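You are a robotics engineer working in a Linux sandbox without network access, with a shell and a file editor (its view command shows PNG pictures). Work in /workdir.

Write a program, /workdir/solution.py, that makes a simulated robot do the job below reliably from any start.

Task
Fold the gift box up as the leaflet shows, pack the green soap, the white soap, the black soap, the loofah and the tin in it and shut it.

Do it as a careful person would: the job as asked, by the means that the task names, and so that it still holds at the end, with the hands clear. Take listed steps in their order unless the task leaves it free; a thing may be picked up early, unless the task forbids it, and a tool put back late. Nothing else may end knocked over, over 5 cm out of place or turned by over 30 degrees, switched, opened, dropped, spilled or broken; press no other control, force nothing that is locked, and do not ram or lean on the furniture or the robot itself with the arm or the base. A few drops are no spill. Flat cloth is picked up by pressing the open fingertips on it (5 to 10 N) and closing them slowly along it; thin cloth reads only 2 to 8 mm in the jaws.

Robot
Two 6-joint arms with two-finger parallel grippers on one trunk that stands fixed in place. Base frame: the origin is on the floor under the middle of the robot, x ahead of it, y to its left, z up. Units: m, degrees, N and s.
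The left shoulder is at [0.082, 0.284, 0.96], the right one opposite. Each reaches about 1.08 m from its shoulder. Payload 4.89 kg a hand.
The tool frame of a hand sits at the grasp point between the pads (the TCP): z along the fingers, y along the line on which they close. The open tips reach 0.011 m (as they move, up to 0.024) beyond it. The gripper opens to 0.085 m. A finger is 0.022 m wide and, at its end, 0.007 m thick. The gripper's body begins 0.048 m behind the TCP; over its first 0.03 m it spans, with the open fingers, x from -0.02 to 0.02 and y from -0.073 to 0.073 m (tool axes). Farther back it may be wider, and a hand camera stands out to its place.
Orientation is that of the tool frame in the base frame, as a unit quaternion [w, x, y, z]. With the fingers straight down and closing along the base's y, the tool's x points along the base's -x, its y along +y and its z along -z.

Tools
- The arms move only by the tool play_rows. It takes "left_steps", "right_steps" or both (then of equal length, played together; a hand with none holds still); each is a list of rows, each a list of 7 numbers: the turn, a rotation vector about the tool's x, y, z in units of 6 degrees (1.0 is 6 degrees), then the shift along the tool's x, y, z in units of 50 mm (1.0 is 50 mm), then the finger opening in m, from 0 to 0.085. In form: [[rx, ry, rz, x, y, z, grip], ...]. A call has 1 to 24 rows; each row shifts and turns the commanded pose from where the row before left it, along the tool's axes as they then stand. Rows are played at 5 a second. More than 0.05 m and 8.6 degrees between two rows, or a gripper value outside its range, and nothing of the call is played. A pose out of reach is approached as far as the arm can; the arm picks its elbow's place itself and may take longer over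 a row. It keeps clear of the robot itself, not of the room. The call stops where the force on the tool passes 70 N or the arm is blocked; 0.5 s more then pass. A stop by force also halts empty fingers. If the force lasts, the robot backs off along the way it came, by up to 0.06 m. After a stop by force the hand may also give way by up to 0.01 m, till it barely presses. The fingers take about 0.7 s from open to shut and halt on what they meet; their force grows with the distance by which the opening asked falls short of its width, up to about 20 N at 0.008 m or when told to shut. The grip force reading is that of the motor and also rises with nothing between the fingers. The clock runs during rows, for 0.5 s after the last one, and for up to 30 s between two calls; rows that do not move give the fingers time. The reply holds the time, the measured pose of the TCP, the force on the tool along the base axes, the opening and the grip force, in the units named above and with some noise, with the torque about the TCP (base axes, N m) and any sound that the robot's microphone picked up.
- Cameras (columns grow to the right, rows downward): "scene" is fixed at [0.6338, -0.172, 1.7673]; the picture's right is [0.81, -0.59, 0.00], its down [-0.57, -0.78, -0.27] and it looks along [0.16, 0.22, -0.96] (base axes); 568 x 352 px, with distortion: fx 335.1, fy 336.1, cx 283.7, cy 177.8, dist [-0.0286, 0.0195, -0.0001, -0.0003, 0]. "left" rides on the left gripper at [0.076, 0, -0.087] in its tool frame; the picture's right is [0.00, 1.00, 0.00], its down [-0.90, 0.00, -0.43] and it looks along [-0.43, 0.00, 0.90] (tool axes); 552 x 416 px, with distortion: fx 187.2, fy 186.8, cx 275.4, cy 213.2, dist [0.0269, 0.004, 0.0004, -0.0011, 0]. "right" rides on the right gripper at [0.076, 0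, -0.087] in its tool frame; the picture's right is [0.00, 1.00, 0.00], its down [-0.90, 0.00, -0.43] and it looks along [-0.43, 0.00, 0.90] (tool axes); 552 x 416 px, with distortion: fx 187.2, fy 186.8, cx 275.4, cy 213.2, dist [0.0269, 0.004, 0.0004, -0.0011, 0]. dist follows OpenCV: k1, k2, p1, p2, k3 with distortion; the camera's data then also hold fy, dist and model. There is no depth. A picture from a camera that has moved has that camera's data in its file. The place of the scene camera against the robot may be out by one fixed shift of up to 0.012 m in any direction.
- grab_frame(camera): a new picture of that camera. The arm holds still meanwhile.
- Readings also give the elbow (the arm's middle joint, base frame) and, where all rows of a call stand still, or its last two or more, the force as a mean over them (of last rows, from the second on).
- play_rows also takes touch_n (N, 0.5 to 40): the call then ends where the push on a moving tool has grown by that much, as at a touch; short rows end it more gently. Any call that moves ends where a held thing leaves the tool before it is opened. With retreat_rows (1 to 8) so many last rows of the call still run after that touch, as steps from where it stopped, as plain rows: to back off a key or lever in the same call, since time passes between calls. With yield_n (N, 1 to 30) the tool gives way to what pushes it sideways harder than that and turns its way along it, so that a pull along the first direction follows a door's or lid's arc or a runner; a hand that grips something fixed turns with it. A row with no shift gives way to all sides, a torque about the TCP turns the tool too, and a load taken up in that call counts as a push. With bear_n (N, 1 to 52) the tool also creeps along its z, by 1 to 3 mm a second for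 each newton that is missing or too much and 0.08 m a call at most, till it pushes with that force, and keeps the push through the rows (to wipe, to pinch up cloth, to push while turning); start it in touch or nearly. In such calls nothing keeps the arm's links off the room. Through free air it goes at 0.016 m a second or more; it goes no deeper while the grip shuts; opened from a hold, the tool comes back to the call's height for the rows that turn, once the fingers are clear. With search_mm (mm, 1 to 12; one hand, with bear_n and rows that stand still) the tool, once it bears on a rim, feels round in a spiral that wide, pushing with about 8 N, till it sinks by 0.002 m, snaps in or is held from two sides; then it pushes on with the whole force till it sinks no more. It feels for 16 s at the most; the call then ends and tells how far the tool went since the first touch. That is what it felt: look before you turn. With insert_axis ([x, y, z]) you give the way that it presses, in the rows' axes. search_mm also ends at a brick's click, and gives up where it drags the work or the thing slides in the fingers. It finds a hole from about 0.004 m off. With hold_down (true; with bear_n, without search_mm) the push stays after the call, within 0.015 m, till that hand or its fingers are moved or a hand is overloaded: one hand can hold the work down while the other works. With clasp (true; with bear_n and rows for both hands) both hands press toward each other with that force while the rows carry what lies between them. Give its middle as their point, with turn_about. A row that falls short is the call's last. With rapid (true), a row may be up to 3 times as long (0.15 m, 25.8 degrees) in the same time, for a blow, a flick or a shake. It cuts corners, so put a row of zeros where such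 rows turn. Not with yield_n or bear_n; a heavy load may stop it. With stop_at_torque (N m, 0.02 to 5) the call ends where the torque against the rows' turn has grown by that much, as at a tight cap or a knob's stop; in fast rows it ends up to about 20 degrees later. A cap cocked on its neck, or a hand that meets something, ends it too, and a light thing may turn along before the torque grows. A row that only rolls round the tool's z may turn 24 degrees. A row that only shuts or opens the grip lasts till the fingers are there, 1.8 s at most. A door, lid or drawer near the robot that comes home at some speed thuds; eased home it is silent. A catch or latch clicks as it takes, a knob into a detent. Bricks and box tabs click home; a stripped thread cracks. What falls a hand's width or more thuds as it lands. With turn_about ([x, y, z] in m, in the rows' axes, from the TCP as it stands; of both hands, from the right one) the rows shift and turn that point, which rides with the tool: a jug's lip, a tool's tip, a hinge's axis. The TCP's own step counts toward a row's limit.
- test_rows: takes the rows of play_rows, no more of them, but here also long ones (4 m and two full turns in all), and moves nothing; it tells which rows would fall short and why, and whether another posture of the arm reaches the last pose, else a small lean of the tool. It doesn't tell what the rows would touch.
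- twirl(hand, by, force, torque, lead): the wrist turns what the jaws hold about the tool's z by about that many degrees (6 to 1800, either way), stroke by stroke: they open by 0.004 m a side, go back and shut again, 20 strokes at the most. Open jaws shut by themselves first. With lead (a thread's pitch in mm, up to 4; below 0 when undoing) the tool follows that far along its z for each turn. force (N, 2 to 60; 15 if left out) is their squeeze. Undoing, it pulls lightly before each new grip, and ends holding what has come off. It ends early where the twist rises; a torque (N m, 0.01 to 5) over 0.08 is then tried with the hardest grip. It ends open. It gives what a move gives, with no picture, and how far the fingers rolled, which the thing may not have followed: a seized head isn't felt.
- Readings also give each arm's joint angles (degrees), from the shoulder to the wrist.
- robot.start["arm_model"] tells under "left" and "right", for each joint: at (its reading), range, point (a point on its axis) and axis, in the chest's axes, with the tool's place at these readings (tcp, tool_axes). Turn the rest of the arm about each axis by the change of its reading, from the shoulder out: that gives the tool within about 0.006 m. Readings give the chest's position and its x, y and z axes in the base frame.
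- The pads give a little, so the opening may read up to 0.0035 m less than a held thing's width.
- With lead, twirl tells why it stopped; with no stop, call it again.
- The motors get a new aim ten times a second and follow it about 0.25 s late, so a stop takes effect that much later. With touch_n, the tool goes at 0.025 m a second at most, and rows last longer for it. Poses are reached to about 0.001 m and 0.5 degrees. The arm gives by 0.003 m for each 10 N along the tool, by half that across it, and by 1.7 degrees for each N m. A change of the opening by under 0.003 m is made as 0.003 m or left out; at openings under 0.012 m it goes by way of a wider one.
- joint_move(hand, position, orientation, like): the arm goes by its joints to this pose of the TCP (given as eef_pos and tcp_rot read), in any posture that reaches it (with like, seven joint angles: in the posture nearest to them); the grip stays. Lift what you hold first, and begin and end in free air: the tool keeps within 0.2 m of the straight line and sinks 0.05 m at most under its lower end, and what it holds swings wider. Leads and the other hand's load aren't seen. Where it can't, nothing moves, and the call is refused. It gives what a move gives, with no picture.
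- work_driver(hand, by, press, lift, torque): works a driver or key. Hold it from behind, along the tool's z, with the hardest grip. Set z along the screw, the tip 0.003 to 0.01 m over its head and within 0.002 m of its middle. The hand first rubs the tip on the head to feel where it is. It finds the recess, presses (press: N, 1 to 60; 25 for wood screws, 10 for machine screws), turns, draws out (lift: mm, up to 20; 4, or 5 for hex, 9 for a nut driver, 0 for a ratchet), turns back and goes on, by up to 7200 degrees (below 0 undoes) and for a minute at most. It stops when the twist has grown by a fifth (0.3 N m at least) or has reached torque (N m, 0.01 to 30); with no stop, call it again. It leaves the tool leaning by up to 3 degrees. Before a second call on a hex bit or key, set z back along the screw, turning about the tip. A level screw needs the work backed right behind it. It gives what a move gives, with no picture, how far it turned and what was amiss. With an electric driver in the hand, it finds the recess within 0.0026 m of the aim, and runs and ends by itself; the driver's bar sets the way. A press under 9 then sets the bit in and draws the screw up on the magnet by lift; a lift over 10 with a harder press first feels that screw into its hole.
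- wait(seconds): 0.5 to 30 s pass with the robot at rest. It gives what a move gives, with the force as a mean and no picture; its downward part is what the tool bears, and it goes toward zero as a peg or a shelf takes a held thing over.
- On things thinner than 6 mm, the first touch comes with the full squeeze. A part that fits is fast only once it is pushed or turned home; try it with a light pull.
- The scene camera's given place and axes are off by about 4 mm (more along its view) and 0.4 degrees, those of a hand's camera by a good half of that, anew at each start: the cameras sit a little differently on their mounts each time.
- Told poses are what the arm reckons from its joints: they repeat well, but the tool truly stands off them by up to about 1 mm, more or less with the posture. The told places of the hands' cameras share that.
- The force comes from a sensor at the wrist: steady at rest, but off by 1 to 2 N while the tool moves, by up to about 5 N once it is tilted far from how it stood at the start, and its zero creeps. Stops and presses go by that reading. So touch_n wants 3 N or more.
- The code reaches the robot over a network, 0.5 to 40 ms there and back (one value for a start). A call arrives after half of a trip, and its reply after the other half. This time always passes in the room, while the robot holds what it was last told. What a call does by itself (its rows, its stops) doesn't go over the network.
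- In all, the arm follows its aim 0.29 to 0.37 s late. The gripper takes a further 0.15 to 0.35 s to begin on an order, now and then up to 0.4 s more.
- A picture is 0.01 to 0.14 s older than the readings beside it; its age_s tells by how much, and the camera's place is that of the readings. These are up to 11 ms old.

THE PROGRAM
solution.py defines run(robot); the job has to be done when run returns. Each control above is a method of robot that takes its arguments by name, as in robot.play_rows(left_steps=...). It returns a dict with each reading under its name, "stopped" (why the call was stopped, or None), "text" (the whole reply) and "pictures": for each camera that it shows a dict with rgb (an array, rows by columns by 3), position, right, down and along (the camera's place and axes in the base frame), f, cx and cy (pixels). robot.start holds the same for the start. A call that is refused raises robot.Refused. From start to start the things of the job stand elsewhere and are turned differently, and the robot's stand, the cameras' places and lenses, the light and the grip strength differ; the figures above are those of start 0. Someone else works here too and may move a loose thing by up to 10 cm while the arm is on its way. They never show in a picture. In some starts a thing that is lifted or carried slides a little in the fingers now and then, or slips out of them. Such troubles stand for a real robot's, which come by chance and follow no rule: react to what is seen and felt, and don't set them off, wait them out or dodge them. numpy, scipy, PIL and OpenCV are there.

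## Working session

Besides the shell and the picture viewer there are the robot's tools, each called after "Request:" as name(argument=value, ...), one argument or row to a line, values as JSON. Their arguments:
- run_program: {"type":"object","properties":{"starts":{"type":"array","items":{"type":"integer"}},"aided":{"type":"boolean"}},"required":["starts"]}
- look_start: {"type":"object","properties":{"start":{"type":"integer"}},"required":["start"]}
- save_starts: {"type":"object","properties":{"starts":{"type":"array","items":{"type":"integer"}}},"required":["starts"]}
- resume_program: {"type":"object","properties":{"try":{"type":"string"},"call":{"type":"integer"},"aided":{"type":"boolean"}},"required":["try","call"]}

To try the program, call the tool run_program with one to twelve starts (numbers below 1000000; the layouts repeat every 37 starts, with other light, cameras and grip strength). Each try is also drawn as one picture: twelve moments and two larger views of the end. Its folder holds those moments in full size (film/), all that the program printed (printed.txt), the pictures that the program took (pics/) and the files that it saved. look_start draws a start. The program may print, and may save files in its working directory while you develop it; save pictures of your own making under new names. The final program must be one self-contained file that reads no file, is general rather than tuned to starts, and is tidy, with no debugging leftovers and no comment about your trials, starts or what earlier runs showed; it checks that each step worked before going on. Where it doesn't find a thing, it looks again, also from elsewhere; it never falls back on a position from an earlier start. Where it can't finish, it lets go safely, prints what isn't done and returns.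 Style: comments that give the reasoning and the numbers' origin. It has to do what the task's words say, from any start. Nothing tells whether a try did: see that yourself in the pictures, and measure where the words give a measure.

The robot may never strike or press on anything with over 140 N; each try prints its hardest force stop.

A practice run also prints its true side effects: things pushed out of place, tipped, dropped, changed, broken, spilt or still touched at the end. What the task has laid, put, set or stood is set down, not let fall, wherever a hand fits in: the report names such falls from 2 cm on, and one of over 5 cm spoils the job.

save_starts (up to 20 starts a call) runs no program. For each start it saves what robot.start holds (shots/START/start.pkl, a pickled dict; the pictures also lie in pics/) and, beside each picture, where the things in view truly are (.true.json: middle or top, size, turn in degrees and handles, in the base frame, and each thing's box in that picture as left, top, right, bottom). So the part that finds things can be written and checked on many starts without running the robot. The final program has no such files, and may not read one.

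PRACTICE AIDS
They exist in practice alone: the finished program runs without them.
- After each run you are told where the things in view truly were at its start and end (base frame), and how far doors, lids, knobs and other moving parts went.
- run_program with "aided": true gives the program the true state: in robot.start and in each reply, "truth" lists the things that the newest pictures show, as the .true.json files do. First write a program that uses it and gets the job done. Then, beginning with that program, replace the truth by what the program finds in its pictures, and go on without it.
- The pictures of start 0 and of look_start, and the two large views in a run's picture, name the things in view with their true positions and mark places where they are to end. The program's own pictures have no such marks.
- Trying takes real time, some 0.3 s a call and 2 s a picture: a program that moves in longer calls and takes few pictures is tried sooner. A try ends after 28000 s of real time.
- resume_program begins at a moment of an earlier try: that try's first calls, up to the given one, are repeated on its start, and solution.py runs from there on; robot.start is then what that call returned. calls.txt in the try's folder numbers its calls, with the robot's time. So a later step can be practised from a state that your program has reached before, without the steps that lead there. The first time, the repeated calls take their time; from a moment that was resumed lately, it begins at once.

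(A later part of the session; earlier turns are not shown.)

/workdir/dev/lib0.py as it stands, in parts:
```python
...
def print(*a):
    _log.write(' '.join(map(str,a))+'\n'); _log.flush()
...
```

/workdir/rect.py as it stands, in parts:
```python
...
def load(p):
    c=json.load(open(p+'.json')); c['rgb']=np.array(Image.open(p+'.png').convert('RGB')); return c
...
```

Request:
run_program(
  starts=[12,18,19,20,21,22,23,24,25,26],
  aided=true,
)

```text
start 12: the program ran to its end; ended at 668 s after 337 calls; force stops 0; side effects: none; picture: runs/063_start12/film.png
truly, at the start (base frame, m): gift box middle [0.783, -0.028, 0.741], turned 171.0 degrees; green soap middle [0.723, 0.24, 0.758], turned -88.0 degrees; gift box inside top [0.783, -0.03, 0.743], turned 171.0 degrees; white soap middle [0.81, 0.237, 0.758], turned -99.0 degrees; black soap middle [0.898, 0.233, 0.758], turned -87.0 degrees; loofah middle [0.864, 0.318, 0.758], turned -92.0 degrees; tin middle [0.764, 0.322, 0.758], turned -92.0 degrees; gift box right back ear middle [0.651, -0.102, 0.741], turned to 0.0 degrees (shut 90.0, open 0.0); gift box right lid wing middle [0.647, -0.195, 0.741], turned to 0.0 degrees (shut 90.0, open 0.0); gift box right side middle [0.665, -0.01, 0.741], turned to 0.0 degrees (shut 90.0, open 0.0); gift box back wall middle [0.768, -0.121, 0.741], turned to -0.0 degrees (shut 90.0, open 0.0); gift box right front ear middle [0.68, 0.086, 0.741], turned to -0.0 degrees (shut 90.0, open 0.0); gift box lid middle [0.755, -0.209, 0.741], turned to 0.0 degrees (shut 90.0, open 0.0); gift box lid flap middle [0.742, -0.293, 0.741], turned to 0.0 degrees (shut 90.0, open 0.0); goods board middle [0.812, 0.275, 0.744], turned -92.0 degrees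; gift box front wall middle [0.797, 0.065, 0.741], turned to -0.0 degrees (shut 90.0, open 0.0)
truly, at the end (base frame, m): gift box inside top [0.74, 0.01, 0.743], turned -180.0 degrees; gift box wall top middle [0.74, 0.08, 0.787], turned to 87.7 degrees (shut 90.0, open 0.0); gift box front wall middle [0.74, 0.084, 0.764], turned to 89.3 degrees (shut 90.0, open 0.0); gift box lid flap middle [0.74, 0.072, 0.768], turned to 86.6 degrees (shut 90.0, open 0.0); gift box inner wall middle [0.74, 0.076, 0.765], turned to 91.3 degrees (shut 90.0, open 0.0); gift box lid middle [0.74, 0.005, 0.786], turned to 92.9 degrees (shut 90.0, open 0.0); goods board middle [0.812, 0.275, 0.744], turned -92.0 degrees; gift box left side middle [0.837, 0.012, 0.764], turned to 90.4 degrees (shut 90.0, open 0.0); gift box right lid wing middle [0.648, 0.007, 0.769], turned to 87.7 degrees (shut 90.0, open 0.0); gift box right side middle [0.644, 0.011, 0.764], turned to 90.2 degrees (shut 90.0, open 0.0); gift box back wall middle [0.741, -0.061, 0.764], turned to 87.3 degrees (shut 90.0, open 0.0); gift box leaflet middle [1.16, -0.004, 0.873], turned -105.0 degrees
truly, parts that move: gift box right back ear turns from 90 (shut) to 0 (open) degrees: 0 at the start, -53.3 to 154.2 on the way, 89.9 at the end; gift box right lid wing turns from 90 (shut) to 0 (open) degrees: 0 at the start, 0 to 148.1 on the way, 87.7 at the end; gift box right side turns from 90 (shut) to 0 (open) degrees: 0 at the start, 0 to 153 on the way, 90.2 at the end; gift box back wall turns from 90 (shut) to 0 (open) degrees: -0 at the start, -0 to 90.8 on the way, 87.3 at the end; gift box right front ear turns from 90 (shut) to 0 (open) degrees: -0 at the start, -53.4 to 153.3 on the way, 89.6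 at the end; gift box lid turns from 90 (shut) to 0 (open) degrees: 0 at the start, -1.9 to 92.9 on the way, 92.9 at the end; gift box lid flap turns from 90 (shut) to 0 (open) degrees: 0 at the start, -21.8 to 114.5 on the way, 86.6 at the end; gift box front wall turns from 90 (shut) to 0 (open) degrees: -0 at the start, -0 to 90.6 on the way, 89.3 at the end
The box is folded, packed and shut.

start 18: the program ran to its end; ended at 761 s after 372 calls; force stops 0; side effects: gift box lid is still touched; picture: runs/063_start18/film.png
truly, at the start (base frame, m): gift box middle [0.844, -0.014, 0.741], turned 178.0 degrees; green soap middle [0.769, 0.252, 0.758], turned -90.0 degrees; gift box inside top [0.844, -0.016, 0.743], turned 178.0 degrees; white soap middle [0.857, 0.245, 0.758], turned -101.0 degrees; black soap middle [0.944, 0.238, 0.758], turned -89.0 degrees; loofah middle [0.913, 0.324, 0.758], turned -94.0 degrees; tin middle [0.813, 0.332, 0.758], turned -94.0 degrees; gift box right back ear middle [0.721, -0.103, 0.741], turned to 0.0 degrees (shut 90.0, open 0.0); gift box right side middle [0.725, -0.009, 0.741], turned to 0.0 degrees (shut 90.0, open 0.0); gift box right lid wing middle [0.727, -0.196, 0.741], turned to 0.0 degrees (shut 90.0, open 0.0); gift box right front ear middle [0.729, 0.087, 0.741], turned to -0.0 degrees (shut 90.0, open 0.0); gift box back wall middle [0.84, -0.108, 0.741], turned to -0.0 degrees (shut 90.0, open 0.0); gift box lid middle [0.836, -0.197, 0.741], turned to 0.0 degrees (shut 90.0, open 0.0); gift box lid flap middle [0.833, -0.282, 0.741], turned to 0.0 degrees (shut 90.0, open 0.0); gift box front wall middle [0.847, 0.08, 0.741], turned to -0.0 degrees (shut 90.0, open 0.0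)
truly, at the end (base frame, m): gift box middle [0.746, 0.179, 0.741], turned 175.0 degrees; green soap middle [0.692, 0.157, 0.752], turned -92.0 degrees; gift box inside top [0.746, 0.177, 0.743], turned 175.0 degrees; white soap middle [0.791, 0.15, 0.752], turned -94.0 degrees; black soap middle [0.711, 0.204, 0.752], turned 178.0 degrees; loofah middle [0.741, 0.141, 0.752], turned -95.0 degrees; tin middle [0.788, 0.198, 0.752], turned 174.0 degrees; gift box lid middle [0.744, 0.151, 0.837], turned to 40.1 degrees (shut 90.0, open 0.0); gift box wall top middle [0.752, 0.247, 0.787], turned to 85.3 degrees (shut 90.0, open 0.0); gift box inner wall middle [0.752, 0.243, 0.765], turned to 93.7 degrees (shut 90.0, open 0.0); gift box front wall middle [0.752, 0.251, 0.764], turned to 89.4 degrees (shut 90.0, open 0.0); gift box lid flap middle [0.749, 0.212, 0.882], turned to 65.0 degrees (shut 90.0, open 0.0); gift box back wall middle [0.741, 0.108, 0.764], turned to 90.6 degrees (shut 90.0, open 0.0); gift box left lid wing middle [0.842, 0.158, 0.829], turned to 72.9 degrees (shut 90.0, open 0.0); gift box right lid wing middle [0.653, 0.173, 0.828], turned to 87.4 degrees (shut 90.0, open 0.0); gift box right side middle [0.65, 0.187, 0.764], turned to 90.4 degrees (shut 90.0, open 0.0)
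truly, parts that move: gift box right back ear turns from 90 (shut) to 0 (open) degrees: 0 at the start, -53.7 to 152.3 on the way, 89.1 at the end; gift box right side turns from 90 (shut) to 0 (open) degrees: 0 at the start, 0 to 153.1 on the way, 90.4 at the end; gift box right lid wing turns from 90 (shut) to 0 (open) degrees: 0 at the start, 0 to 148.6 on the way, 87.4 at the end; gift box right front ear turns from 90 (shut) to 0 (open) degrees: -0 at the start, -53.8 to 153.3 on the way, 89.6 at the end; gift box back wall turns from 90 (shut) to 0 (open) degrees: -0 at the start, -0 to 91.1 on the way, 90.6 at the end; gift box lid turns from 90 (shut) to 0 (open) degrees: 0 at the start, -0.1 to 43.7 on the way, 40.1 at the end; gift box lid flap turns from 90 (shut) to 0 (open) degrees: 0 at the start, -23.1 to 123.5 on the way, 65 at the end; gift box front wall turns from 90 (shut) to 0 (open) degrees: -0 at the start, -0 to 90.6 on the way, 89.4 at the end
Trying to shut the lid: a move was stopped: stopped in row 3 (left hand): the arm was blocked (forearm on something outside); the commanded pose is now the measured one.
Stopped: a move was stopped: stopped in row 3 (left hand): the arm was blocked (forearm on something outside); the commanded pose is now the measured one. Not done: shut the lid.
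The hands could not be drawn back: a move was stopped: stopped in row 3 (left hand): the arm was blocked; the commanded pose is now the measured one.

start 19: the program ran to its end; ended at 666 s after 329 calls; force stops 0; side effects: none; picture: runs/063_start19/film.png
truly, at the start (base frame, m): gift box middle [0.804, -0.018, 0.741], turned -167.0 degrees; green soap middle [0.734, 0.262, 0.758], turned -80.0 degrees; gift box inside top [0.804, -0.02, 0.743], turned -167.0 degrees; white soap middle [0.822, 0.271, 0.758], turned -91.0 degrees; black soap middle [0.909, 0.28, 0.758], turned -79.0 degrees; loofah middle [0.863, 0.359, 0.758], turned -84.0 degrees; tin middle [0.764, 0.349, 0.758], turned -84.0 degrees; gift box right back ear middle [0.71, -0.137, 0.741], turned to 0.0 degrees (shut 90.0, open 0.0); gift box right side middle [0.688, -0.046, 0.741], turned to 0.0 degrees (shut 90.0, open 0.0); gift box right lid wing middle [0.741, -0.224, 0.741], turned to 0.0 degrees (shut 90.0, open 0.0); gift box right front ear middle [0.666, 0.049, 0.741], turned to -0.0 degrees (shut 90.0, open 0.0); gift box back wall middle [0.826, -0.11, 0.741], turned to -0.0 degrees (shut 90.0, open 0.0); gift box lid middle [0.846, -0.196, 0.741], turned to 0.0 degrees (shut 90.0, open 0.0); gift box front wall middle [0.782, 0.074, 0.741], turned to -0.0 degrees (shut 90.0, open 0.0); gift box wall top middle [0.776, 0.099, 0.741], turned to -0.0 degrees (shut 90.0, open 0.0); gift box lid flap middle [0.866, -0.279, 0.741], turned to 0.0 degrees (shut 90.0, open 0.0)
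truly, at the end (base frame, m): gift box inside top [0.74, 0.011, 0.743], turned -179.0 degrees; gift box wall top middle [0.74, 0.082, 0.787], turned to 86.9 degrees (shut 90.0, open 0.0); gift box front wall middle [0.74, 0.085, 0.764], turned to 89.3 degrees (shut 90.0, open 0.0); gift box lid flap middle [0.74, 0.074, 0.767], turned to 87.7 degrees (shut 90.0, open 0.0); gift box inner wall middle [0.74, 0.078, 0.765], turned to 92.1 degrees (shut 90.0, open 0.0); gift box lid middle [0.74, 0.007, 0.786], turned to 92.1 degrees (shut 90.0, open 0.0); gift box left side middle [0.837, 0.014, 0.764], turned to 90.0 degrees (shut 90.0, open 0.0); goods board middle [0.818, 0.309, 0.744], turned -84.0 degrees; gift box right lid wing middle [0.648, 0.009, 0.769], turned to 87.7 degrees (shut 90.0, open 0.0); gift box right side middle [0.644, 0.012, 0.764], turned to 90.3 degrees (shut 90.0, open 0.0); gift box back wall middle [0.741, -0.059, 0.764], turned to 88.3 degrees (shut 90.0, open 0.0); gift box leaflet middle [1.137, -0.037, 0.873], turned -106.0 degrees
truly, parts that move: gift box right back ear turns from 90 (shut) to 0 (open) degrees: 0 at the start, -56 to 153 on the way, 89.8 at the end; gift box right side turns from 90 (shut) to 0 (open) degrees: 0 at the start, 0 to 153.7 on the way, 90.3 at the end; gift box right lid wing turns from 90 (shut) to 0 (open) degrees: 0 at the start, -0.2 to 147.3 on the way, 87.7 at the end; gift box right front ear turns from 90 (shut) to 0 (open) degrees: -0 at the start, -56.1 to 153.6 on the way, 89.6 at the end; gift box back wall turns from 90 (shut) to 0 (open) degrees: -0 at the start, -0 to 90.8 on the way, 88.3 at the end; gift box lid turns from 90 (shut) to 0 (open) degrees: 0 at the start, -1.8 to 92.1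 on the way, 92.1 at the end; gift box front wall turns from 90 (shut) to 0 (open) degrees: -0 at the start, -0 to 90.6 on the way, 89.3 at the end; gift box wall top turns from 90 (shut) to 0 (open) degrees: -0 at the start, -0 to 98.5 on the way, 86.9 at the end
The box is folded, packed and shut.

start 20: the program ran to its end; ended at 652 s after 337 calls; force stops 0; side effects: none; picture: runs/063_start20/film.png
truly, at the start (base frame, m): gift box middle [0.813, -0.036, 0.741], turned -179.0 degrees; green soap middle [0.751, 0.275, 0.758], turned -97.0 degrees; gift box inside top [0.813, -0.038, 0.743], turned -179.0 degrees; white soap middle [0.838, 0.258, 0.758], turned -108.0 degrees; black soap middle [0.924, 0.242, 0.758], turned -96.0 degrees; loofah middle [0.902, 0.331, 0.758], turned -101.0 degrees; tin middle [0.804, 0.349, 0.758], turned -101.0 degrees; gift box right side middle [0.694, -0.038, 0.741], turned to 0.0 degrees (shut 90.0, open 0.0); gift box right back ear middle [0.696, -0.132, 0.741], turned to 0.0 degrees (shut 90.0, open 0.0); gift box right front ear middle [0.692, 0.058, 0.741], turned to -0.0 degrees (shut 90.0, open 0.0); gift box right lid wing middle [0.708, -0.224, 0.741], turned to 0.0 degrees (shut 90.0, open 0.0); gift box back wall middle [0.815, -0.13, 0.741], turned to -0.0 degrees (shut 90.0, open 0.0); gift box front wall middle [0.811, 0.058, 0.741], turned to -0.0 degrees (shut 90.0, open 0.0); gift box lid middle [0.816, -0.219, 0.741], turned to 0.0 degrees (shut 90.0, open 0.0); gift box wall top middle [0.81, 0.084, 0.741], turned to -0.0 degrees (shut 90.0, open 0.0); goods board middle [0.845, 0.296, 0.744], turned -101.0 degrees
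truly, at the end (base frame, m): gift box inside top [0.74, 0.013, 0.743], turned -180.0 degrees; gift box wall top middle [0.74, 0.084, 0.787], turned to 87.2 degrees (shut 90.0, open 0.0); gift box front wall middle [0.74, 0.087, 0.764], turned to 89.4 degrees (shut 90.0, open 0.0); gift box inner wall middle [0.74, 0.08, 0.765], turned to 91.9 degrees (shut 90.0, open 0.0); gift box lid flap middle [0.74, 0.075, 0.767], turned to 86.3 degrees (shut 90.0, open 0.0); gift box lid middle [0.74, 0.008, 0.786], turned to 93.3 degrees (shut 90.0, open 0.0); gift box left side middle [0.837, 0.015, 0.764], turned to 90.1 degrees (shut 90.0, open 0.0); gift box right lid wing middle [0.648, 0.011, 0.769], turned to 87.7 degrees (shut 90.0, open 0.0); gift box right side middle [0.644, 0.015, 0.764], turned to 90.2 degrees (shut 90.0, open 0.0); goods board middle [0.845, 0.296, 0.744], turned -101.0 degrees; gift box back wall middle [0.74, -0.058, 0.764], turned to 87.2 degrees (shut 90.0, open 0.0); gift box leaflet middle [1.131, 0.002, 0.873], turned -87.0 degrees
truly, parts that move: gift box right side turns from 90 (shut) to 0 (open) degrees: 0 at the start, 0 to 152.9 on the way, 90.2 at the end; gift box right back ear turns from 90 (shut) to 0 (open) degrees: 0 at the start, -53.3 to 152.8 on the way, 89.4 at the end; gift box right front ear turns from 90 (shut) to 0 (open) degrees: -0 at the start, -53.3 to 152.2 on the way, 89.6 at the end; gift box right lid wing turns from 90 (shut) to 0 (open) degrees: 0 at the start, -0.3 to 148.9 on the way, 87.7 at the end; gift box back wall turns from 90 (shut) to 0 (open) degrees: -0 at the start, -0 to 90.7 on the way, 87.2 at the end; gift box front wall turns from 90 (shut) to 0 (open) degrees: -0 at the start, -0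 to 90.6 on the way, 89.4 at the end; gift box lid turns from 90 (shut) to 0 (open) degrees: 0 at the start, 0 to 93.3 on the way, 93.3 at the end; gift box wall top turns from 90 (shut) to 0 (open) degrees: -0 at the start, -0 to 98.5 on the way, 87.2 at the end
The box is folded, packed and shut.

start 21: the program ran to its end; ended at 640 s after 318 calls; force stops 0; side effects: none; picture: runs/063_start21/film.png
truly, at the start (base frame, m): gift box middle [0.837, -0.049, 0.741], turned -178.0 degrees; green soap middle [0.751, 0.274, 0.758], turned -97.0 degrees; gift box inside top [0.837, -0.051, 0.743], turned -178.0 degrees; white soap middle [0.838, 0.257, 0.758], turned -108.0 degrees; black soap middle [0.924, 0.24, 0.758], turned -96.0 degrees; loofah middle [0.903, 0.329, 0.758], turned -101.0 degrees; tin middle [0.804, 0.348, 0.758], turned -101.0 degrees; gift box right side middle [0.718, -0.052, 0.741], turned to 0.0 degrees (shut 90.0, open 0.0); gift box right back ear middle [0.721, -0.146, 0.741], turned to 0.0 degrees (shut 90.0, open 0.0); gift box right front ear middle [0.715, 0.045, 0.741], turned to -0.0 degrees (shut 90.0, open 0.0); gift box right lid wing middle [0.733, -0.238, 0.741], turned to 0.0 degrees (shut 90.0, open 0.0); gift box back wall middle [0.839, -0.143, 0.741], turned to -0.0 degrees (shut 90.0, open 0.0); goods board middle [0.845, 0.294, 0.744], turned -101.0 degrees
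truly, at the end (base frame, m): gift box inside top [0.74, 0.012, 0.743], turned -180.0 degrees; gift box wall top middle [0.74, 0.082, 0.787], turned to 90.6 degrees (shut 90.0, open 0.0); gift box front wall middle [0.74, 0.085, 0.764], turned to 89.4 degrees (shut 90.0, open 0.0); gift box lid flap middle [0.74, 0.074, 0.769], turned to 87.0 degrees (shut 90.0, open 0.0); gift box inner wall middle [0.74, 0.078, 0.764], turned to 88.5 degrees (shut 90.0, open 0.0); gift box lid middle [0.74, 0.006, 0.787], turned to 92.4 degrees (shut 90.0, open 0.0); gift box left side middle [0.836, 0.013, 0.764], turned to 91.2 degrees (shut 90.0, open 0.0); gift box right lid wing middle [0.648, 0.009, 0.77], turned to 87.8 degrees (shut 90.0, open 0.0); gift box right side middle [0.644, 0.013, 0.764], turned to 90.4 degrees (shut 90.0, open 0.0); goods board middle [0.845, 0.294, 0.744], turned -101.0 degrees; gift box back wall middle [0.741, -0.059, 0.764], turned to 87.1 degrees (shut 90.0, open 0.0); gift box leaflet middle [1.156, -0.055, 0.873], turned -84.0 degrees
truly, parts that move: gift box right side turns from 90 (shut) to 0 (open) degrees: 0 at the start, 0 to 152.5 on the way, 90.4 at the end; gift box right back ear turns from 90 (shut) to 0 (open) degrees: 0 at the start, -51.8 to 153.7 on the way, 89.4 at the end; gift box right front ear turns from 90 (shut) to 0 (open) degrees: -0 at the start, -51.8 to 152.7 on the way, 89.6 at the end; gift box right lid wing turns from 90 (shut) to 0 (open) degrees: 0 at the start, 0 to 148.7 on the way, 87.8 at the end; gift box back wall turns from 90 (shut) to 0 (open) degrees: -0 at the start, -0 to 90.9 on the way, 87.1 at the end; gift box front wall turns from 90 (shut) to 0 (open) degrees: -0 at the start, -0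 to 90.6 on the way, 89.4 at the end; gift box wall top turns from 90 (shut) to 0 (open) degrees: -0 at the start, -0 to 98.7 on the way, 90.6 at the end; gift box inner wall turns from 90 (shut) to 0 (open) degrees: 0 at the start, 0 to 109 on the way, 88.5 at the end
The box is folded, packed and shut.

start 22: the program ran to its end; ended at 647 s after 316 calls; force stops 0; side effects: none; picture: runs/063_start22/film.png
truly, at the start (base frame, m): gift box middle [0.83, -0.013, 0.741], turned 171.0 degrees; green soap middle [0.742, 0.248, 0.758], turned -79.0 degrees; gift box inside top [0.83, -0.014, 0.743], turned 171.0 degrees; white soap middle [0.829, 0.259, 0.758], turned -90.0 degrees; black soap middle [0.916, 0.27, 0.758], turned -78.0 degrees; loofah middle [0.868, 0.348, 0.758], turned -83.0 degrees; tin middle [0.769, 0.335, 0.758], turned -83.0 degrees; gift box right back ear middle [0.698, -0.086, 0.741], turned to 0.0 degrees (shut 90.0, open 0.0); gift box right lid wing middle [0.693, -0.179, 0.741], turned to 0.0 degrees (shut 90.0, open 0.0); gift box right side middle [0.713, 0.006, 0.741], turned to 0.0 degrees (shut 90.0, open 0.0); gift box right front ear middle [0.728, 0.102, 0.741], turned to -0.0 degrees (shut 90.0, open 0.0); gift box back wall middle [0.815, -0.106, 0.741], turned to -0.0 degrees (shut 90.0, open 0.0); gift box lid middle [0.801, -0.194, 0.741], turned to 0.0 degrees (shut 90.0, open 0.0)
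truly, at the end (base frame, m): gift box inside top [0.741, 0.014, 0.743], turned -180.0 degrees; gift box wall top middle [0.74, 0.084, 0.787], turned to 87.3 degrees (shut 90.0, open 0.0); gift box front wall middle [0.74, 0.087, 0.764], turned to 89.4 degrees (shut 90.0, open 0.0); gift box inner wall middle [0.74, 0.08, 0.765], turned to 91.8 degrees (shut 90.0, open 0.0); gift box lid flap middle [0.74, 0.076, 0.767], turned to 86.3 degrees (shut 90.0, open 0.0); gift box lid middle [0.741, 0.008, 0.786], turned to 93.2 degrees (shut 90.0, open 0.0); goods board middle [0.824, 0.297, 0.744], turned -83.0 degrees; gift box left side middle [0.837, 0.016, 0.764], turned to 90.1 degrees (shut 90.0, open 0.0); gift box right lid wing middle [0.648, 0.01, 0.769], turned to 87.7 degrees (shut 90.0, open 0.0); gift box right side middle [0.644, 0.015, 0.764], turned to 90.2 degrees (shut 90.0, open 0.0); gift box back wall middle [0.741, -0.057, 0.764], turned to 87.2 degrees (shut 90.0, open 0.0)
truly, parts that move: gift box right back ear turns from 90 (shut) to 0 (open) degrees: 0 at the start, -60 to 153.5 on the way, 89.4 at the end; gift box right lid wing turns from 90 (shut) to 0 (open) degrees: 0 at the start, 0 to 148.9 on the way, 87.7 at the end; gift box right side turns from 90 (shut) to 0 (open) degrees: 0 at the start, 0 to 154.9 on the way, 90.2 at the end; gift box right front ear turns from 90 (shut) to 0 (open) degrees: -0 at the start, -60.1 to 153.4 on the way, 89.6 at the end; gift box back wall turns from 90 (shut) to 0 (open) degrees: -0 at the start, -0 to 90.9 on the way, 87.2 at the end; gift box lid turns from 90 (shut) to 0 (open) degrees: 0 at the start, -0.3 to 93.2 on the way, 93.2 at the end; gift box lid flap turns from 90 (shut) to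 0 (open) degrees: 0 at the start, -23.5 to 114.3 on the way, 86.3 at the end; gift box wall top turns from 90 (shut) to 0 (open) degrees: -0 at the start, -0 to 98.6 on the way, 87.3 at the end
The box is folded, packed and shut.

start 23: the program ran to its end; ended at 675 s after 337 calls; force stops 0; side effects: none; picture: runs/063_start23/film.png
truly, at the start (base frame, m): gift box middle [0.78, -0.039, 0.741], turned -170.0 degrees; green soap middle [0.711, 0.294, 0.758], turned -100.0 degrees; gift box inside top [0.781, -0.04, 0.743], turned -170.0 degrees; white soap middle [0.796, 0.273, 0.758], turned -111.0 degrees; black soap middle [0.881, 0.252, 0.758], turned -99.0 degrees; loofah middle [0.864, 0.342, 0.758], turned -104.0 degrees; tin middle [0.767, 0.365, 0.758], turned -104.0 degrees; gift box right side middle [0.663, -0.06, 0.741], turned to 0.0 degrees (shut 90.0, open 0.0); gift box right back ear middle [0.68, -0.152, 0.741], turned to 0.0 degrees (shut 90.0, open 0.0); gift box right front ear middle [0.646, 0.035, 0.741], turned to -0.0 degrees (shut 90.0, open 0.0); gift box right lid wing middle [0.707, -0.241, 0.741], turned to 0.0 degrees (shut 90.0, open 0.0); gift box back wall middle [0.797, -0.131, 0.741], turned to -0.0 degrees (shut 90.0, open 0.0); gift box front wall middle [0.763, 0.054, 0.741], turned to -0.0 degrees (shut 90.0, open 0.0); goods board middle [0.805, 0.31, 0.744], turned -104.0 degrees; gift box wall top middle [0.759, 0.08, 0.741], turned to -0.0 degrees (shut 90.0, open 0.0); gift box inner wall middle [0.754, 0.105, 0.741], turned to 0.0 degrees (shut 90.0, open 0.0)
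truly, at the end (base frame, m): gift box inside top [0.741, 0.013, 0.743], turned -180.0 degrees; gift box wall top middle [0.741, 0.083, 0.787], turned to 89.0 degrees (shut 90.0, open 0.0); gift box front wall middle [0.741, 0.087, 0.764], turned to 89.3 degrees (shut 90.0, open 0.0); gift box inner wall middle [0.741, 0.079, 0.765], turned to 90.1 degrees (shut 90.0, open 0.0); gift box lid flap middle [0.741, 0.075, 0.767], turned to 86.1 degrees (shut 90.0, open 0.0); gift box lid middle [0.741, 0.008, 0.786], turned to 93.5 degrees (shut 90.0, open 0.0); gift box left side middle [0.837, 0.015, 0.764], turned to 90.5 degrees (shut 90.0, open 0.0); goods board middle [0.805, 0.31, 0.744], turned -104.0 degrees; gift box right lid wing middle [0.648, 0.01, 0.769], turned to 87.7 degrees (shut 90.0, open 0.0); gift box right side middle [0.645, 0.014, 0.764], turned to 90.3 degrees (shut 90.0, open 0.0); gift box back wall middle [0.742, -0.058, 0.764], turned to 87.2 degrees (shut 90.0, open 0.0); gift box leaflet middle [1.152, -0.023, 0.873], turned -97.0 degrees
truly, parts that move: gift box right side turns from 90 (shut) to 0 (open) degrees: 0 at the start, 0 to 155.1 on the way, 90.3 at the end; gift box right back ear turns from 90 (shut) to 0 (open) degrees: 0 at the start, -60.6 to 153.5 on the way, 89.4 at the end; gift box right front ear turns from 90 (shut) to 0 (open) degrees: -0 at the start, -60.6 to 154.4 on the way, 89.6 at the end; gift box right lid wing turns from 90 (shut) to 0 (open) degrees: 0 at the start, 0 to 148 on the way, 87.7 at the end; gift box back wall turns from 90 (shut) to 0 (open) degrees: -0 at the start, -0 to 91.1 on the way, 87.2 at the end; gift box front wall turns from 90 (shut) to 0 (open) degrees: -0 at the start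, -0 to 90.6 on the way, 89.3 at the end; gift box wall top turns from 90 (shut) to 0 (open) degrees: -0 at the start, -0 to 98.6 on the way, 89 at the end; gift box inner wall turns from 90 (shut) to 0 (open) degrees: 0 at the start, 0 to 109 on the way, 90.1 at the end
The box is folded, packed and shut.

start 24: the program ran to its end; ended at 665 s after 333 calls; force stops 0; side effects: none; picture: runs/063_start24/film.png
truly, at the start (base frame, m): gift box middle [0.819, -0.054, 0.741], turned 149.0 degrees; green soap middle [0.723, 0.275, 0.758], turned -87.0 degrees; gift box inside top [0.818, -0.055, 0.743], turned 149.0 degrees; white soap middle [0.811, 0.274, 0.758], turned -98.0 degrees; black soap middle [0.899, 0.273, 0.758], turned -86.0 degrees; loofah middle [0.862, 0.357, 0.758], turned -91.0 degrees; tin middle [0.762, 0.358, 0.758], turned -91.0 degrees; gift box right lid wing middle [0.63, -0.158, 0.741], turned to 0.0 degrees (shut 90.0, open 0.0); gift box right back ear middle [0.669, -0.073, 0.741], turned to 0.0 degrees (shut 90.0, open 0.0); gift box lid middle [0.725, -0.211, 0.741], turned to 0.0 degrees (shut 90.0, open 0.0); gift box back wall middle [0.771, -0.135, 0.741], turned to -0.0 degrees (shut 90.0, open 0.0); gift box lid flap middle [0.682, -0.284, 0.741], turned to 0.0 degrees (shut 90.0, open 0.0); gift box right side middle [0.717, 0.007, 0.741], turned to 0.0 degrees (shut 90.0, open 0.0); gift box left lid wing middle [0.817, -0.269, 0.741], turned to 0.0 degrees (shut 90.0, open 0.0); gift box left back ear middle [0.873, -0.195, 0.741], turned to 0.0 degrees (shut 90.0, open 0.0); gift box right front ear middle [0.766, 0.09, 0.741], turned to -0.0 degrees (shut 90.0, open 0.0)
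truly, at the end (base frame, m): gift box inside top [0.741, 0.013, 0.743], turned -180.0 degrees; gift box wall top middle [0.74, 0.084, 0.787], turned to 87.3 degrees (shut 90.0, open 0.0); gift box front wall middle [0.74, 0.087, 0.764], turned to 89.4 degrees (shut 90.0, open 0.0); gift box inner wall middle [0.74, 0.08, 0.765], turned to 91.7 degrees (shut 90.0, open 0.0); gift box lid flap middle [0.74, 0.075, 0.767], turned to 86.2 degrees (shut 90.0, open 0.0); gift box lid middle [0.741, 0.008, 0.786], turned to 93.4 degrees (shut 90.0, open 0.0); gift box left side middle [0.837, 0.015, 0.764], turned to 90.7 degrees (shut 90.0, open 0.0); goods board middle [0.811, 0.312, 0.744], turned -91.0 degrees; gift box right lid wing middle [0.648, 0.01, 0.769], turned to 87.7 degrees (shut 90.0, open 0.0); gift box right side middle [0.644, 0.015, 0.764], turned to 90.3 degrees (shut 90.0, open 0.0); gift box back wall middle [0.741, -0.058, 0.764], turned to 87.2 degrees (shut 90.0, open 0.0)
truly, parts that move: gift box right lid wing turns from 90 (shut) to 0 (open) degrees: 0 at the start, 0 to 148.2 on the way, 87.7 at the end; gift box right back ear turns from 90 (shut) to 0 (open) degrees: 0 at the start, -59 to 152.3 on the way, 89.4 at the end; gift box lid turns from 90 (shut) to 0 (open) degrees: 0 at the start, -0.5 to 93.4 on the way, 93.4 at the end; gift box back wall turns from 90 (shut) to 0 (open) degrees: -0 at the start, -0 to 90.8 on the way, 87.2 at the end; gift box lid flap turns from 90 (shut) to 0 (open) degrees: 0 at the start, -22.1 to 114.2 on the way, 86.2 at the end; gift box right side turns from 90 (shut) to 0 (open) degrees: 0 at the start, 0 to 154.6 on the way, 90.3 at the end; gift box left lid wing turns from 90 (shut) to 0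 (open) degrees: 0 at the start, 0 to 148.8 on the way, 87.8 at the end; gift box left back ear turns from 90 (shut) to 0 (open) degrees: 0 at the start, -57.8 to 151.6 on the way, 89.4 at the end
The box is folded, packed and shut.

start 25: the program ran to its end; ended at 662 s after 325 calls; force stops 0; side effects: none; picture: runs/063_start25/film.png
truly, at the start (base frame, m): gift box middle [0.79, -0.007, 0.741], turned -159.0 degrees; green soap middle [0.756, 0.227, 0.758], turned -77.0 degrees; gift box inside top [0.79, -0.008, 0.743], turned -159.0 degrees; white soap middle [0.843, 0.241, 0.758], turned -88.0 degrees; black soap middle [0.93, 0.254, 0.758], turned -76.0 degrees; loofah middle [0.88, 0.331, 0.758], turned -81.0 degrees; tin middle [0.781, 0.315, 0.758], turned -81.0 degrees; gift box right side middle [0.678, -0.049, 0.741], turned to 0.0 degrees (shut 90.0, open 0.0); gift box right back ear middle [0.712, -0.136, 0.741], turned to 0.0 degrees (shut 90.0, open 0.0); gift box right front ear middle [0.644, 0.042, 0.741], turned to -0.0 degrees (shut 90.0, open 0.0); gift box right lid wing middle [0.754, -0.219, 0.741], turned to 0.0 degrees (shut 90.0, open 0.0); gift box back wall middle [0.823, -0.095, 0.741], turned to -0.0 degrees (shut 90.0, open 0.0); gift box front wall middle [0.757, 0.082, 0.741], turned to -0.0 degrees (shut 90.0, open 0.0); gift box wall top middle [0.747, 0.106, 0.741], turned to -0.0 degrees (shut 90.0, open 0.0); gift box inner wall middle [0.738, 0.13, 0.741], turned to 0.0 degrees (shut 90.0, open 0.0); gift box lid middle [0.855, -0.178, 0.741], turned to 0.0 degrees (shut 90.0, open 0.0)
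truly, at the end (base frame, m): gift box inside top [0.741, 0.013, 0.743], turned 180.0 degrees; gift box wall top middle [0.742, 0.083, 0.787], turned to 88.9 degrees (shut 90.0, open 0.0); gift box front wall middle [0.742, 0.086, 0.764], turned to 89.3 degrees (shut 90.0, open 0.0); gift box lid flap middle [0.742, 0.075, 0.769], turned to 86.9 degrees (shut 90.0, open 0.0); gift box inner wall middle [0.742, 0.079, 0.765], turned to 90.2 degrees (shut 90.0, open 0.0); gift box lid middle [0.741, 0.007, 0.787], turned to 92.5 degrees (shut 90.0, open 0.0); goods board middle [0.838, 0.278, 0.744], turned -81.0 degrees; gift box left side middle [0.838, 0.014, 0.764], turned to 90.3 degrees (shut 90.0, open 0.0); gift box right lid wing middle [0.649, 0.011, 0.77], turned to 87.7 degrees (shut 90.0, open 0.0); gift box right side middle [0.645, 0.015, 0.764], turned to 90.3 degrees (shut 90.0, open 0.0); gift box back wall middle [0.741, -0.058, 0.764], turned to 87.1 degrees (shut 90.0, open 0.0); gift box leaflet middle [1.121, -0.03, 0.873], turned -96.0 degrees
truly, parts that move: gift box right side turns from 90 (shut) to 0 (open) degrees: 0 at the start, 0 to 154.8 on the way, 90.3 at the end; gift box right back ear turns from 90 (shut) to 0 (open) degrees: 0 at the start, -59.5 to 153.7 on the way, 89.4 at the end; gift box right front ear turns from 90 (shut) to 0 (open) degrees: -0 at the start, -59.5 to 152.7 on the way, 89.6 at the end; gift box right lid wing turns from 90 (shut) to 0 (open) degrees: 0 at the start, -0.1 to 149.1 on the way, 87.7 at the end; gift box back wall turns from 90 (shut) to 0 (open) degrees: -0 at the start, -0 to 90.9 on the way, 87.1 at the end; gift box front wall turns from 90 (shut) to 0 (open) degrees: -0 at the start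, -0 to 90.6 on the way, 89.3 at the end; gift box wall top turns from 90 (shut) to 0 (open) degrees: -0 at the start, -0 to 98.6 on the way, 88.9 at the end; gift box inner wall turns from 90 (shut) to 0 (open) degrees: 0 at the start, 0 to 108.3 on the way, 90.2 at the end
The box is folded, packed and shut.

start 26: the program ran to its end; ended at 674 s after 348 calls; force stops 0; side effects: none; picture: runs/063_start26/film.png
truly, at the start (base frame, m): gift box middle [0.844, -0.024, 0.741], turned 148.0 degrees; green soap middle [0.749, 0.271, 0.758], turned -99.0 degrees; gift box inside top [0.843, -0.025, 0.743], turned 148.0 degrees; white soap middle [0.835, 0.252, 0.758], turned -110.0 degrees; black soap middle [0.921, 0.232, 0.758], turned -98.0 degrees; loofah middle [0.902, 0.322, 0.758], turned -103.0 degrees; tin middle [0.805, 0.344, 0.758], turned -103.0 degrees; gift box right lid wing middle [0.652, -0.122, 0.741], turned to 0.0 degrees (shut 90.0, open 0.0); gift box right back ear middle [0.693, -0.039, 0.741], turned to 0.0 degrees (shut 90.0, open 0.0); gift box lid flap middle [0.7, -0.25, 0.741], turned to 0.0 degrees (shut 90.0, open 0.0); gift box lid middle [0.745, -0.179, 0.741], turned to -0.0 degrees (shut 90.0, open 0.0); gift box back wall middle [0.793, -0.103, 0.741], turned to -0.0 degrees (shut 90.0, open 0.0); gift box right side middle [0.743, 0.04, 0.741], turned to 0.0 degrees (shut 90.0, open 0.0); gift box left lid wing middle [0.836, -0.239, 0.741], turned to 0.0 degrees (shut 90.0, open 0.0)
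truly, at the end (base frame, m): gift box middle [0.79, 0.016, 0.741], turned -180.0 degrees; gift box inside top [0.79, 0.015, 0.743], turned -180.0 degrees; gift box wall top middle [0.79, 0.085, 0.787], turned to 87.0 degrees (shut 90.0, open 0.0); gift box lid flap middle [0.79, 0.077, 0.773], turned to 88.0 degrees (shut 90.0, open 0.0); gift box front wall middle [0.79, 0.088, 0.764], turned to 89.3 degrees (shut 90.0, open 0.0); gift box inner wall middle [0.79, 0.081, 0.765], turned to 92.1 degrees (shut 90.0, open 0.0); gift box lid middle [0.79, 0.009, 0.789], turned to 91.1 degrees (shut 90.0, open 0.0); gift box right lid wing middle [0.698, 0.012, 0.772], turned to 87.5 degrees (shut 90.0, open 0.0); goods board middle [0.844, 0.289, 0.744], turned -103.0 degrees; gift box right side middle [0.694, 0.016, 0.764], turned to 89.5 degrees (shut 90.0, open 0.0); gift box left side middle [0.887, 0.017, 0.764], turned to 90.3 degrees (shut 90.0, open 0.0); gift box back wall middle [0.791, -0.056, 0.764], turned to 87.0 degrees (shut 90.0, open 0.0)
truly, parts that move: gift box right lid wing turns from 90 (shut) to 0 (open) degrees: 0 at the start, -0.3 to 149 on the way, 87.5 at the end; gift box right back ear turns from 90 (shut) to 0 (open) degrees: 0 at the start, -45.3 to 153.5 on the way, 89.3 at the end; gift box lid flap turns from 90 (shut) to 0 (open) degrees: 0 at the start, -23.5 to 113.8 on the way, 88 at the end; gift box lid turns from 90 (shut) to 0 (open) degrees: -0 at the start, -0.3 to 91.5 on the way, 91.1 at the end; gift box back wall turns from 90 (shut) to 0 (open) degrees: -0 at the start, -0 to 90.8 on the way, 87 at the end; gift box right side turns from 90 (shut) to 0 (open) degrees: 0 at the start, 0 to 150.8 on the way, 89.5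 at the end; gift box left lid wing turns from 90 (shut) to 0 (open) degrees: 0 at the start, 0 to 148.7 on the way, 88 at the end; gift box right front ear turns from 90 (shut) to 0 (open) degrees: -0 at the start, -45.3 to 152.1 on the way, 89.6 at the end
The box is folded, packed and shut.
```

```bash
cd /workdir && cat runs/063_start18/log.txt | cut -c1-220 | head -90
```

```text
edge (625.8,-0.0,740.3)
look #27 t=36 box=(686.9,-60.4) 0.2 err=(-0.5,0.9) -0.0 sh=0.89 
FS #42 t=75 box=(686.8,-61.2) -0.4 err=(-0.4,1.1) 0.1 sh=0.88 FS=93
NS #52 t=106 box=(689.4,-61.9) 0.5 err=(0.3,0.7) -0.0 sh=0.89 FS=94 NS=91
  ear near side 95
NBE #65 t=144 box=(689.9,-61.6) 0.4 err=(0.1,1.0) -0.1 sh=0.92 FS=90 NS=88
  ear near back ear 89
  ear far back ear 89
NFE #80 t=187 box=(690.6,-62.0) 0.8 err=(-0.4,0.6) -0.1 sh=0.95 FS=94 NS=90
  ear near front ear 92
  ear far front ear 89
   !! #96 stopped in row 7 (left hand): the held thing left the tool; the commanded pose is now the measured one
   !! #97 stopped in row 1 (left hand): the held thing left the tool; the commanded pose is now the measured one
  grip l 0 -> 9.2 F=41
   !! #104 heard: click, click
FW #110 t=246 box=(692.1,-63.1) 1.0 err=(-0.1,0.5) -0.0 sh=0.94 FS=94 NS=91 FW=89/89 WT=88/85 IW=91/94
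BW #120 t=272 box=(693.6,-61.6) -0.2 err=(-0.4,0.7) -0.2 sh=0.90 FS=94 NS=91 FW=89/89 WT=88/85 IW=91/94 BW=43/43 LID=1/0
  grip r 0 -> 2.9 F=36
NWG #135 t=311 box=(694.0,-63.6) -0.5 err=(-1.0,-0.3) 0.3 sh=0.89 FS=94 NS=93 FW=88/89 WT=88/85 IW=91/94 BW=43 LID=-1/0 NWG=87/87
  ear near wing 89
  grip r 0 -> 2.9 F=36
FWG #150 t=352 box=(694.6,-64.2) -1.0 err=(-0.3,0.0) 0.6 sh=0.93 FS=94 NS=94 FW=88/89 WT=88/85 IW=91/94 BW=42 LID=0/0 NWG=88/87 FWG=89/88 FL=-5/-10
  grip r 0 -> 2.9 F=36
FL #165 t=387 box=(694.6,-60.9) -1.0 err=(-0.4,-0.1) 0.6 sh=0.94 FS=94 NS=95 FW=88/89 BW=41 LID=0/-0 NWG=89/87 FWG=90/88 FL=68/66
  grip l 4 -> 9.5 F=30
look #173 t=399 box=(739.4,10.4) 0.4 err=(-1.6,0.2) -0.4 sh=0.93 FS=93 NS=94 FW=89/89 BW=40 LID=1/-0 NWG=89/87 FWG=90/88 FL=68/66
locate #180 t=408 green true=(31.3,241.4,26.7) y-90 tilt0 err=(-0.8,0.3,-3.7) m=0.80
  felt (29.8,242.0,9.7)
  grip l 30 -> 40.0 F=35
  pick True (-90.4,0.0,0.0,40.0) 16 green true=(30.3,241.4,26.7) y-91 tilt0 err=(0.3,0.2,-1.6) m=0.79 w=40.0 (30.0,241.9,12.8)
  felt (-50.0,-25.5,7.0)
locate #198 t=438 green true=(-50.5,-25.1,20.7) y-90 tilt0 err=(-0.1,0.0,2.3) m=0.78
locate #201 t=443 white true=(119.2,233.8,26.7) y-101 tilt0 err=(-1.1,0.6,-3.7) m=0.88
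  pick False (-101.3,0.0,0.0,40.0) 16 white true=(42.3,254.3,26.7) y-104 tilt0 err=(75.9,-19.4,-3.7) m=0.88 w=85.0 (118.4,234.3,59.2)
look #209 t=454 box=(739.5,10.5) 0.3 err=(-1.5,0.3) -0.5 sh=0.96 FS=93 NS=93 FW=89/89 BW=40 LID=2/-0 NWG=90/87 FWG=90/88 FL=68/66
locate #216 t=463 white true=(41.9,254.3,26.7) y-104 tilt0 err=(-0.4,0.4,-3.7) m=0.89
  felt (42.1,254.0,9.5)
  grip l 30 -> 40.0 F=35
  pick True (-104.0,0.0,0.0,40.0) 16 white true=(41.9,254.3,26.7) y-104 tilt0 err=(-0.5,0.3,-0.7) m=0.82 w=40.0 (41.8,254.1,12.7)
  felt (47.7,-26.5,7.2)
locate #232 t=489 white true=(47.3,-26.8,20.7) y-90 tilt0 err=(-0.5,1.2,2.3) m=0.89
locate #236 t=494 black true=(205.7,226.3,26.7) y-89 tilt0 err=(0.0,0.9,-3.7) m=0.86
  felt (205.0,228.4,10.2)
  grip l 46 -> 56.0 F=35
  pick True (0.6,0.0,90.0,56.0) 16 black true=(205.7,228.3,26.7) y-90 tilt0 err=(0.0,-0.8,-2.4) m=0.85 w=56.0 (205.1,228.3,12.5)
  felt (-34.2,29.5,6.4)
locate #254 t=527 black true=(-34.4,27.7,20.7) y180 tilt0 err=(-0.5,0.2,2.3) m=0.74
locate #257 t=532 loofa true=(175.2,312.5,26.7) y-94 tilt0 err=(-1.2,0.4,-3.7) m=0.91
  felt (175.3,312.9,9.9)
  pick True (0.0,0.0,0.0,46.0) 16 loofa true=(175.2,312.5,26.7) y-95 tilt0 err=(-0.8,0.6,1.9) m=0.86 w=36.7 (175.1,312.7,13.4)
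  felt (-2.1,-30.2,6.7)
locate #275 t=566 loofa true=(-2.7,-30.5,20.7) y-94 tilt0 err=(-0.1,0.4,2.3) m=0.89
locate #278 t=572 tin true=(75.3,321.1,26.7) y-94 tilt0 err=(-0.7,-0.2,-3.7) m=0.85
  felt (75.1,321.5,9.7)
  grip l 29 -> 38.9 F=39
  pick True (0.0,0.0,0.0,39.0) 16 tin true=(75.3,321.1,26.7) y-94 tilt0 err=(-0.8,-0.1,-2.4) m=0.79 w=38.9 (75.0,321.1,13.1)
  felt (42.5,28.3,7.3)
locate #296 t=604 tin true=(42.6,28.3,20.7) y176 tilt0 err=(-0.9,-0.4,2.3) m=0.91
look #302 t=614 box=(739.7,10.3) 0.3 err=(-1.3,0.1) -0.5 sh=0.97 FS=94 NS=92 FW=88/89 BW=39 LID=3/-0 NWG=89/87 FWG=90/88 FL=68/66
BW #334 t=692 box=(741.8,117.3) 1.2 err=(-0.2,0.1) 0.4 sh=0.69 FS=92 NS=92 FW=88/89 BW=24 LID=50/19 NWG=89/87 FWG=89/77 FL=79/68
  !! NOT as expected {'back wall': 88, 'lid': 92, 'flap': 87}
BW #363 t=742 box=(745.0,136.2) 1.0 err=(-0.0,0.5) 0.2 sh=0.73 FS=91 NS=91 FW=88/89 BW=49 LID=23/22 NWG=88 FWG=89/75 FL=95/69
  !! NOT as expected {'back wall': 88, 'lid': 92, 'flap': 87}
   !! #370 the left forearm leant on something, up to 40 N stopped in row 3 (left hand): the arm was blocked (forearm on something outside); the commanded pose is now the 
<run_path>.Trouble: a move was stopped: stopped in row 3 (left hand): the arm was blocked (forearm on something outside); the commanded pose is now the measured one ['work', 'shut', 'go', 'play']
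  fail #370 l p=(-3.4,89.1,67.2) F=(1.3,1.4,1.0) w=28.1 r p=(2.8,11.0,97.1) F=(-1.5,-1.2,-1.9) w=0.0 LID=41 WT=85 IW=94 FL=63 BW=91 FWG=73
   !! #371 the left forearm leant on something, up to 62 N stopped in row 3 (left hand): the arm was blocked (forearm on something outside); the commanded pose is now the 
<run_path>.Trouble: a move was stopped: stopped in row 3 (left hand): the arm was blocked (forearm on something outside); the commanded pose is now the measured one ['run', 'work', '_back_off', 'back_off', 'shift', 'go',
  fail #371 l p=(-8.3,80.9,66.7) F=(1.3,1.4,0.7) w=28.1 r p=(2.3,11.0,98.1) F=(-0.9,-1.4,-1.1) w=0.0 LID=40 WT=85 IW=94 FL=63 BW=91 FWG=73
   !! #372 the left forearm leant on something, up to 18 N stopped in row 3 (left hand): the arm was blocked; the commanded pose is now the measured one
```

View /workdir/runs/063_start18/film.png

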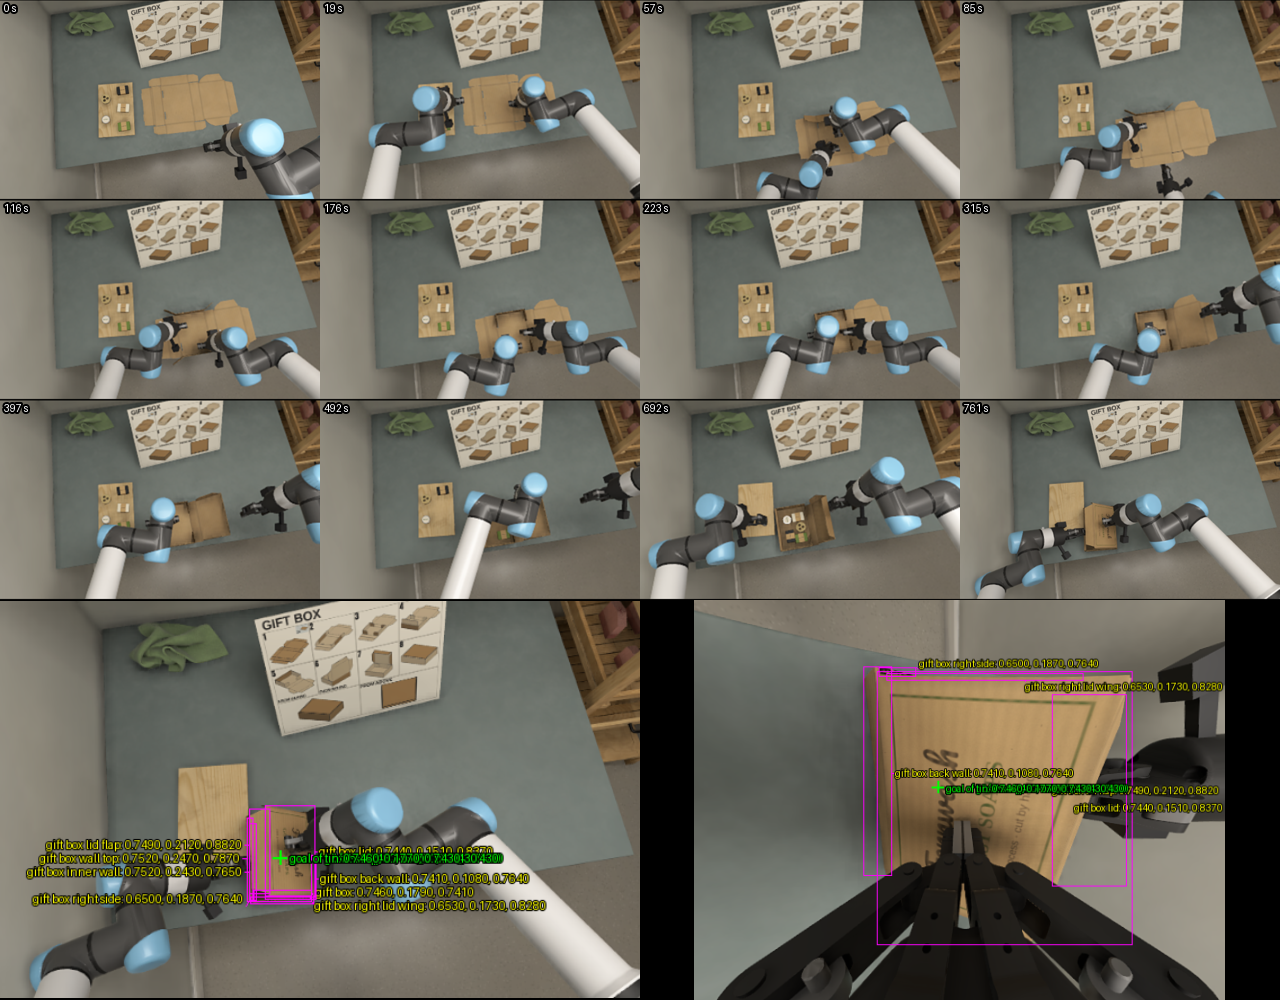

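```bash
cd /workdir && cat > dev/ang.py <<'E'
import pickle,glob,sys
for r in sys.argv[1:]:
  for d in sorted(glob.glob('/workdir/runs/%s*'%r)):
    out=[]
    for f in sorted(glob.glob(d+'/d*.pkl')):
        p=pickle.load(open(f,'rb'))
        T={}
        for c,pic,t in p['pics']:
            for x in t or []: T[x['name'].replace('gift box ','')]=x
        out.append('%s:%s/%s'%(f.split('_')[-1][:-4],*['%.1f'%T[n]['now'] if n in T else '-' for n in('left side','right side')]))
    print(d.split('/')[-1],' '.join(out))
E
python3 dev/ang.py 063 | cut -c1-330; sed -n 300,336p runs/063_start18/calls.txt | cut -c1-120
```

```text
063_start12 cal:-/0.0 look:-/- look:-/- FS:-/- NS:-/- NBE:-/- NFE:-/- FW:-/- BW:-/- NWG:-/- FWG:-/- FL:-/- look:-/- look:90.5/90.2 look:90.5/90.2 BW:-/-
063_start18 cal:-/0.0 look:-/- FS:-/- NS:-/- NBE:-/- NFE:-/- FW:-/- BW:-/- NWG:-/- FWG:-/- FL:-/- look:-/- look:91.6/90.4 look:91.6/90.4 BW:88.9/90.4 BW:-/- fail:-/- fail:-/-
063_start19 cal:-/0.0 look:-/- look:-/- FS:-/- NS:-/- NBE:-/- NFE:-/- FW:-/- BW:-/- NWG:-/- FWG:-/- FL:-/- look:-/- look:90.0/90.3 BW:90.0/-
063_start20 cal:-/0.0 look:-/- FS:-/- NS:-/- NBE:-/- NFE:-/- FW:-/- BW:-/- NWG:-/- FWG:-/- FL:-/- look:-/- look:90.1/90.2 look:90.1/90.2 BW:90.1/-
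063_start21 cal:-/0.0 look:-/- FS:-/- NS:-/- NBE:-/- NFE:-/- FW:-/- BW:-/- NWG:-/- FWG:-/- FL:-/- look:-/- look:91.2/90.4 BW:91.2/-
063_start22 cal:-/0.0 look:-/- FS:-/- NS:-/- NBE:-/- NFE:-/- FW:-/- BW:-/- NWG:-/- FWG:-/- FL:-/- look:-/- look:90.2/90.2 BW:-/-
063_start23 cal:-/0.0 look:-/- look:-/- FS:-/- NS:-/- NBE:-/- NFE:-/- FW:-/- BW:-/- NWG:-/- FWG:-/- FL:-/- look:-/- look:90.6/90.3 look:90.5/90.3 BW:90.5/-
063_start24 cal:-/0.0 look:-/- look:-/- look:-/- FS:-/- NS:-/- NBE:-/- NFE:-/- FW:-/- BW:-/- NWG:-/- FWG:-/- FL:-/- look:-/- look:90.7/90.3 BW:90.7/-
063_start25 cal:0.0/0.0 look:-/- look:-/- FS:-/- NS:-/- NBE:-/- NFE:-/- FW:-/- BW:-/- NWG:-/- FWG:-/- FL:-/- look:-/- look:90.3/90.3 BW:-/-
063_start26 cal:-/0.0 look:-/- look:-/- look:-/- look:-/- look:-/- FS:-/- NS:-/- NBE:-/- NFE:-/- FW:-/- BW:-/- NWG:-/- FWG:-/- FL:-/- look:-/- look:90.3/89.6 BW:-/-
300 613.5 s play_rows
301 613.5 s grab_frame
302 613.5 s grab_frame
303 616.5 s play_rows
304 618.8 s play_rows
305 622.5 s play_rows
306 625.2 s play_rows
307 627.3 s play_rows
308 629.0 s play_rows
309 630.8 s play_rows
310 632.5 s play_rows
311 635.6 s play_rows
312 636.5 s play_rows
313 637.6 s play_rows
314 638.6 s play_rows
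315 639.7 s play_rows
316 640.6 s play_rows
317 641.4 s play_rows
318 642.5 s play_rows
319 643.6 s play_rows
320 644.6 s play_rows
321 645.5 s play_rows
322 646.4 s play_rows
323 647.3 s play_rows
324 648.1 s play_rows
325 656.7 s wait
326 657.9 s play_rows
327 658.8 s play_rows
328 660.3 s play_rows
329 662.3 s play_rows
330 662.4 s grab_frame
331 662.4 s grab_frame
332 691.5 s play_rows
333 691.5 s grab_frame
334 691.6 s grab_frame
335 695.5 s play_rows
336 697.8 s play_rows
```

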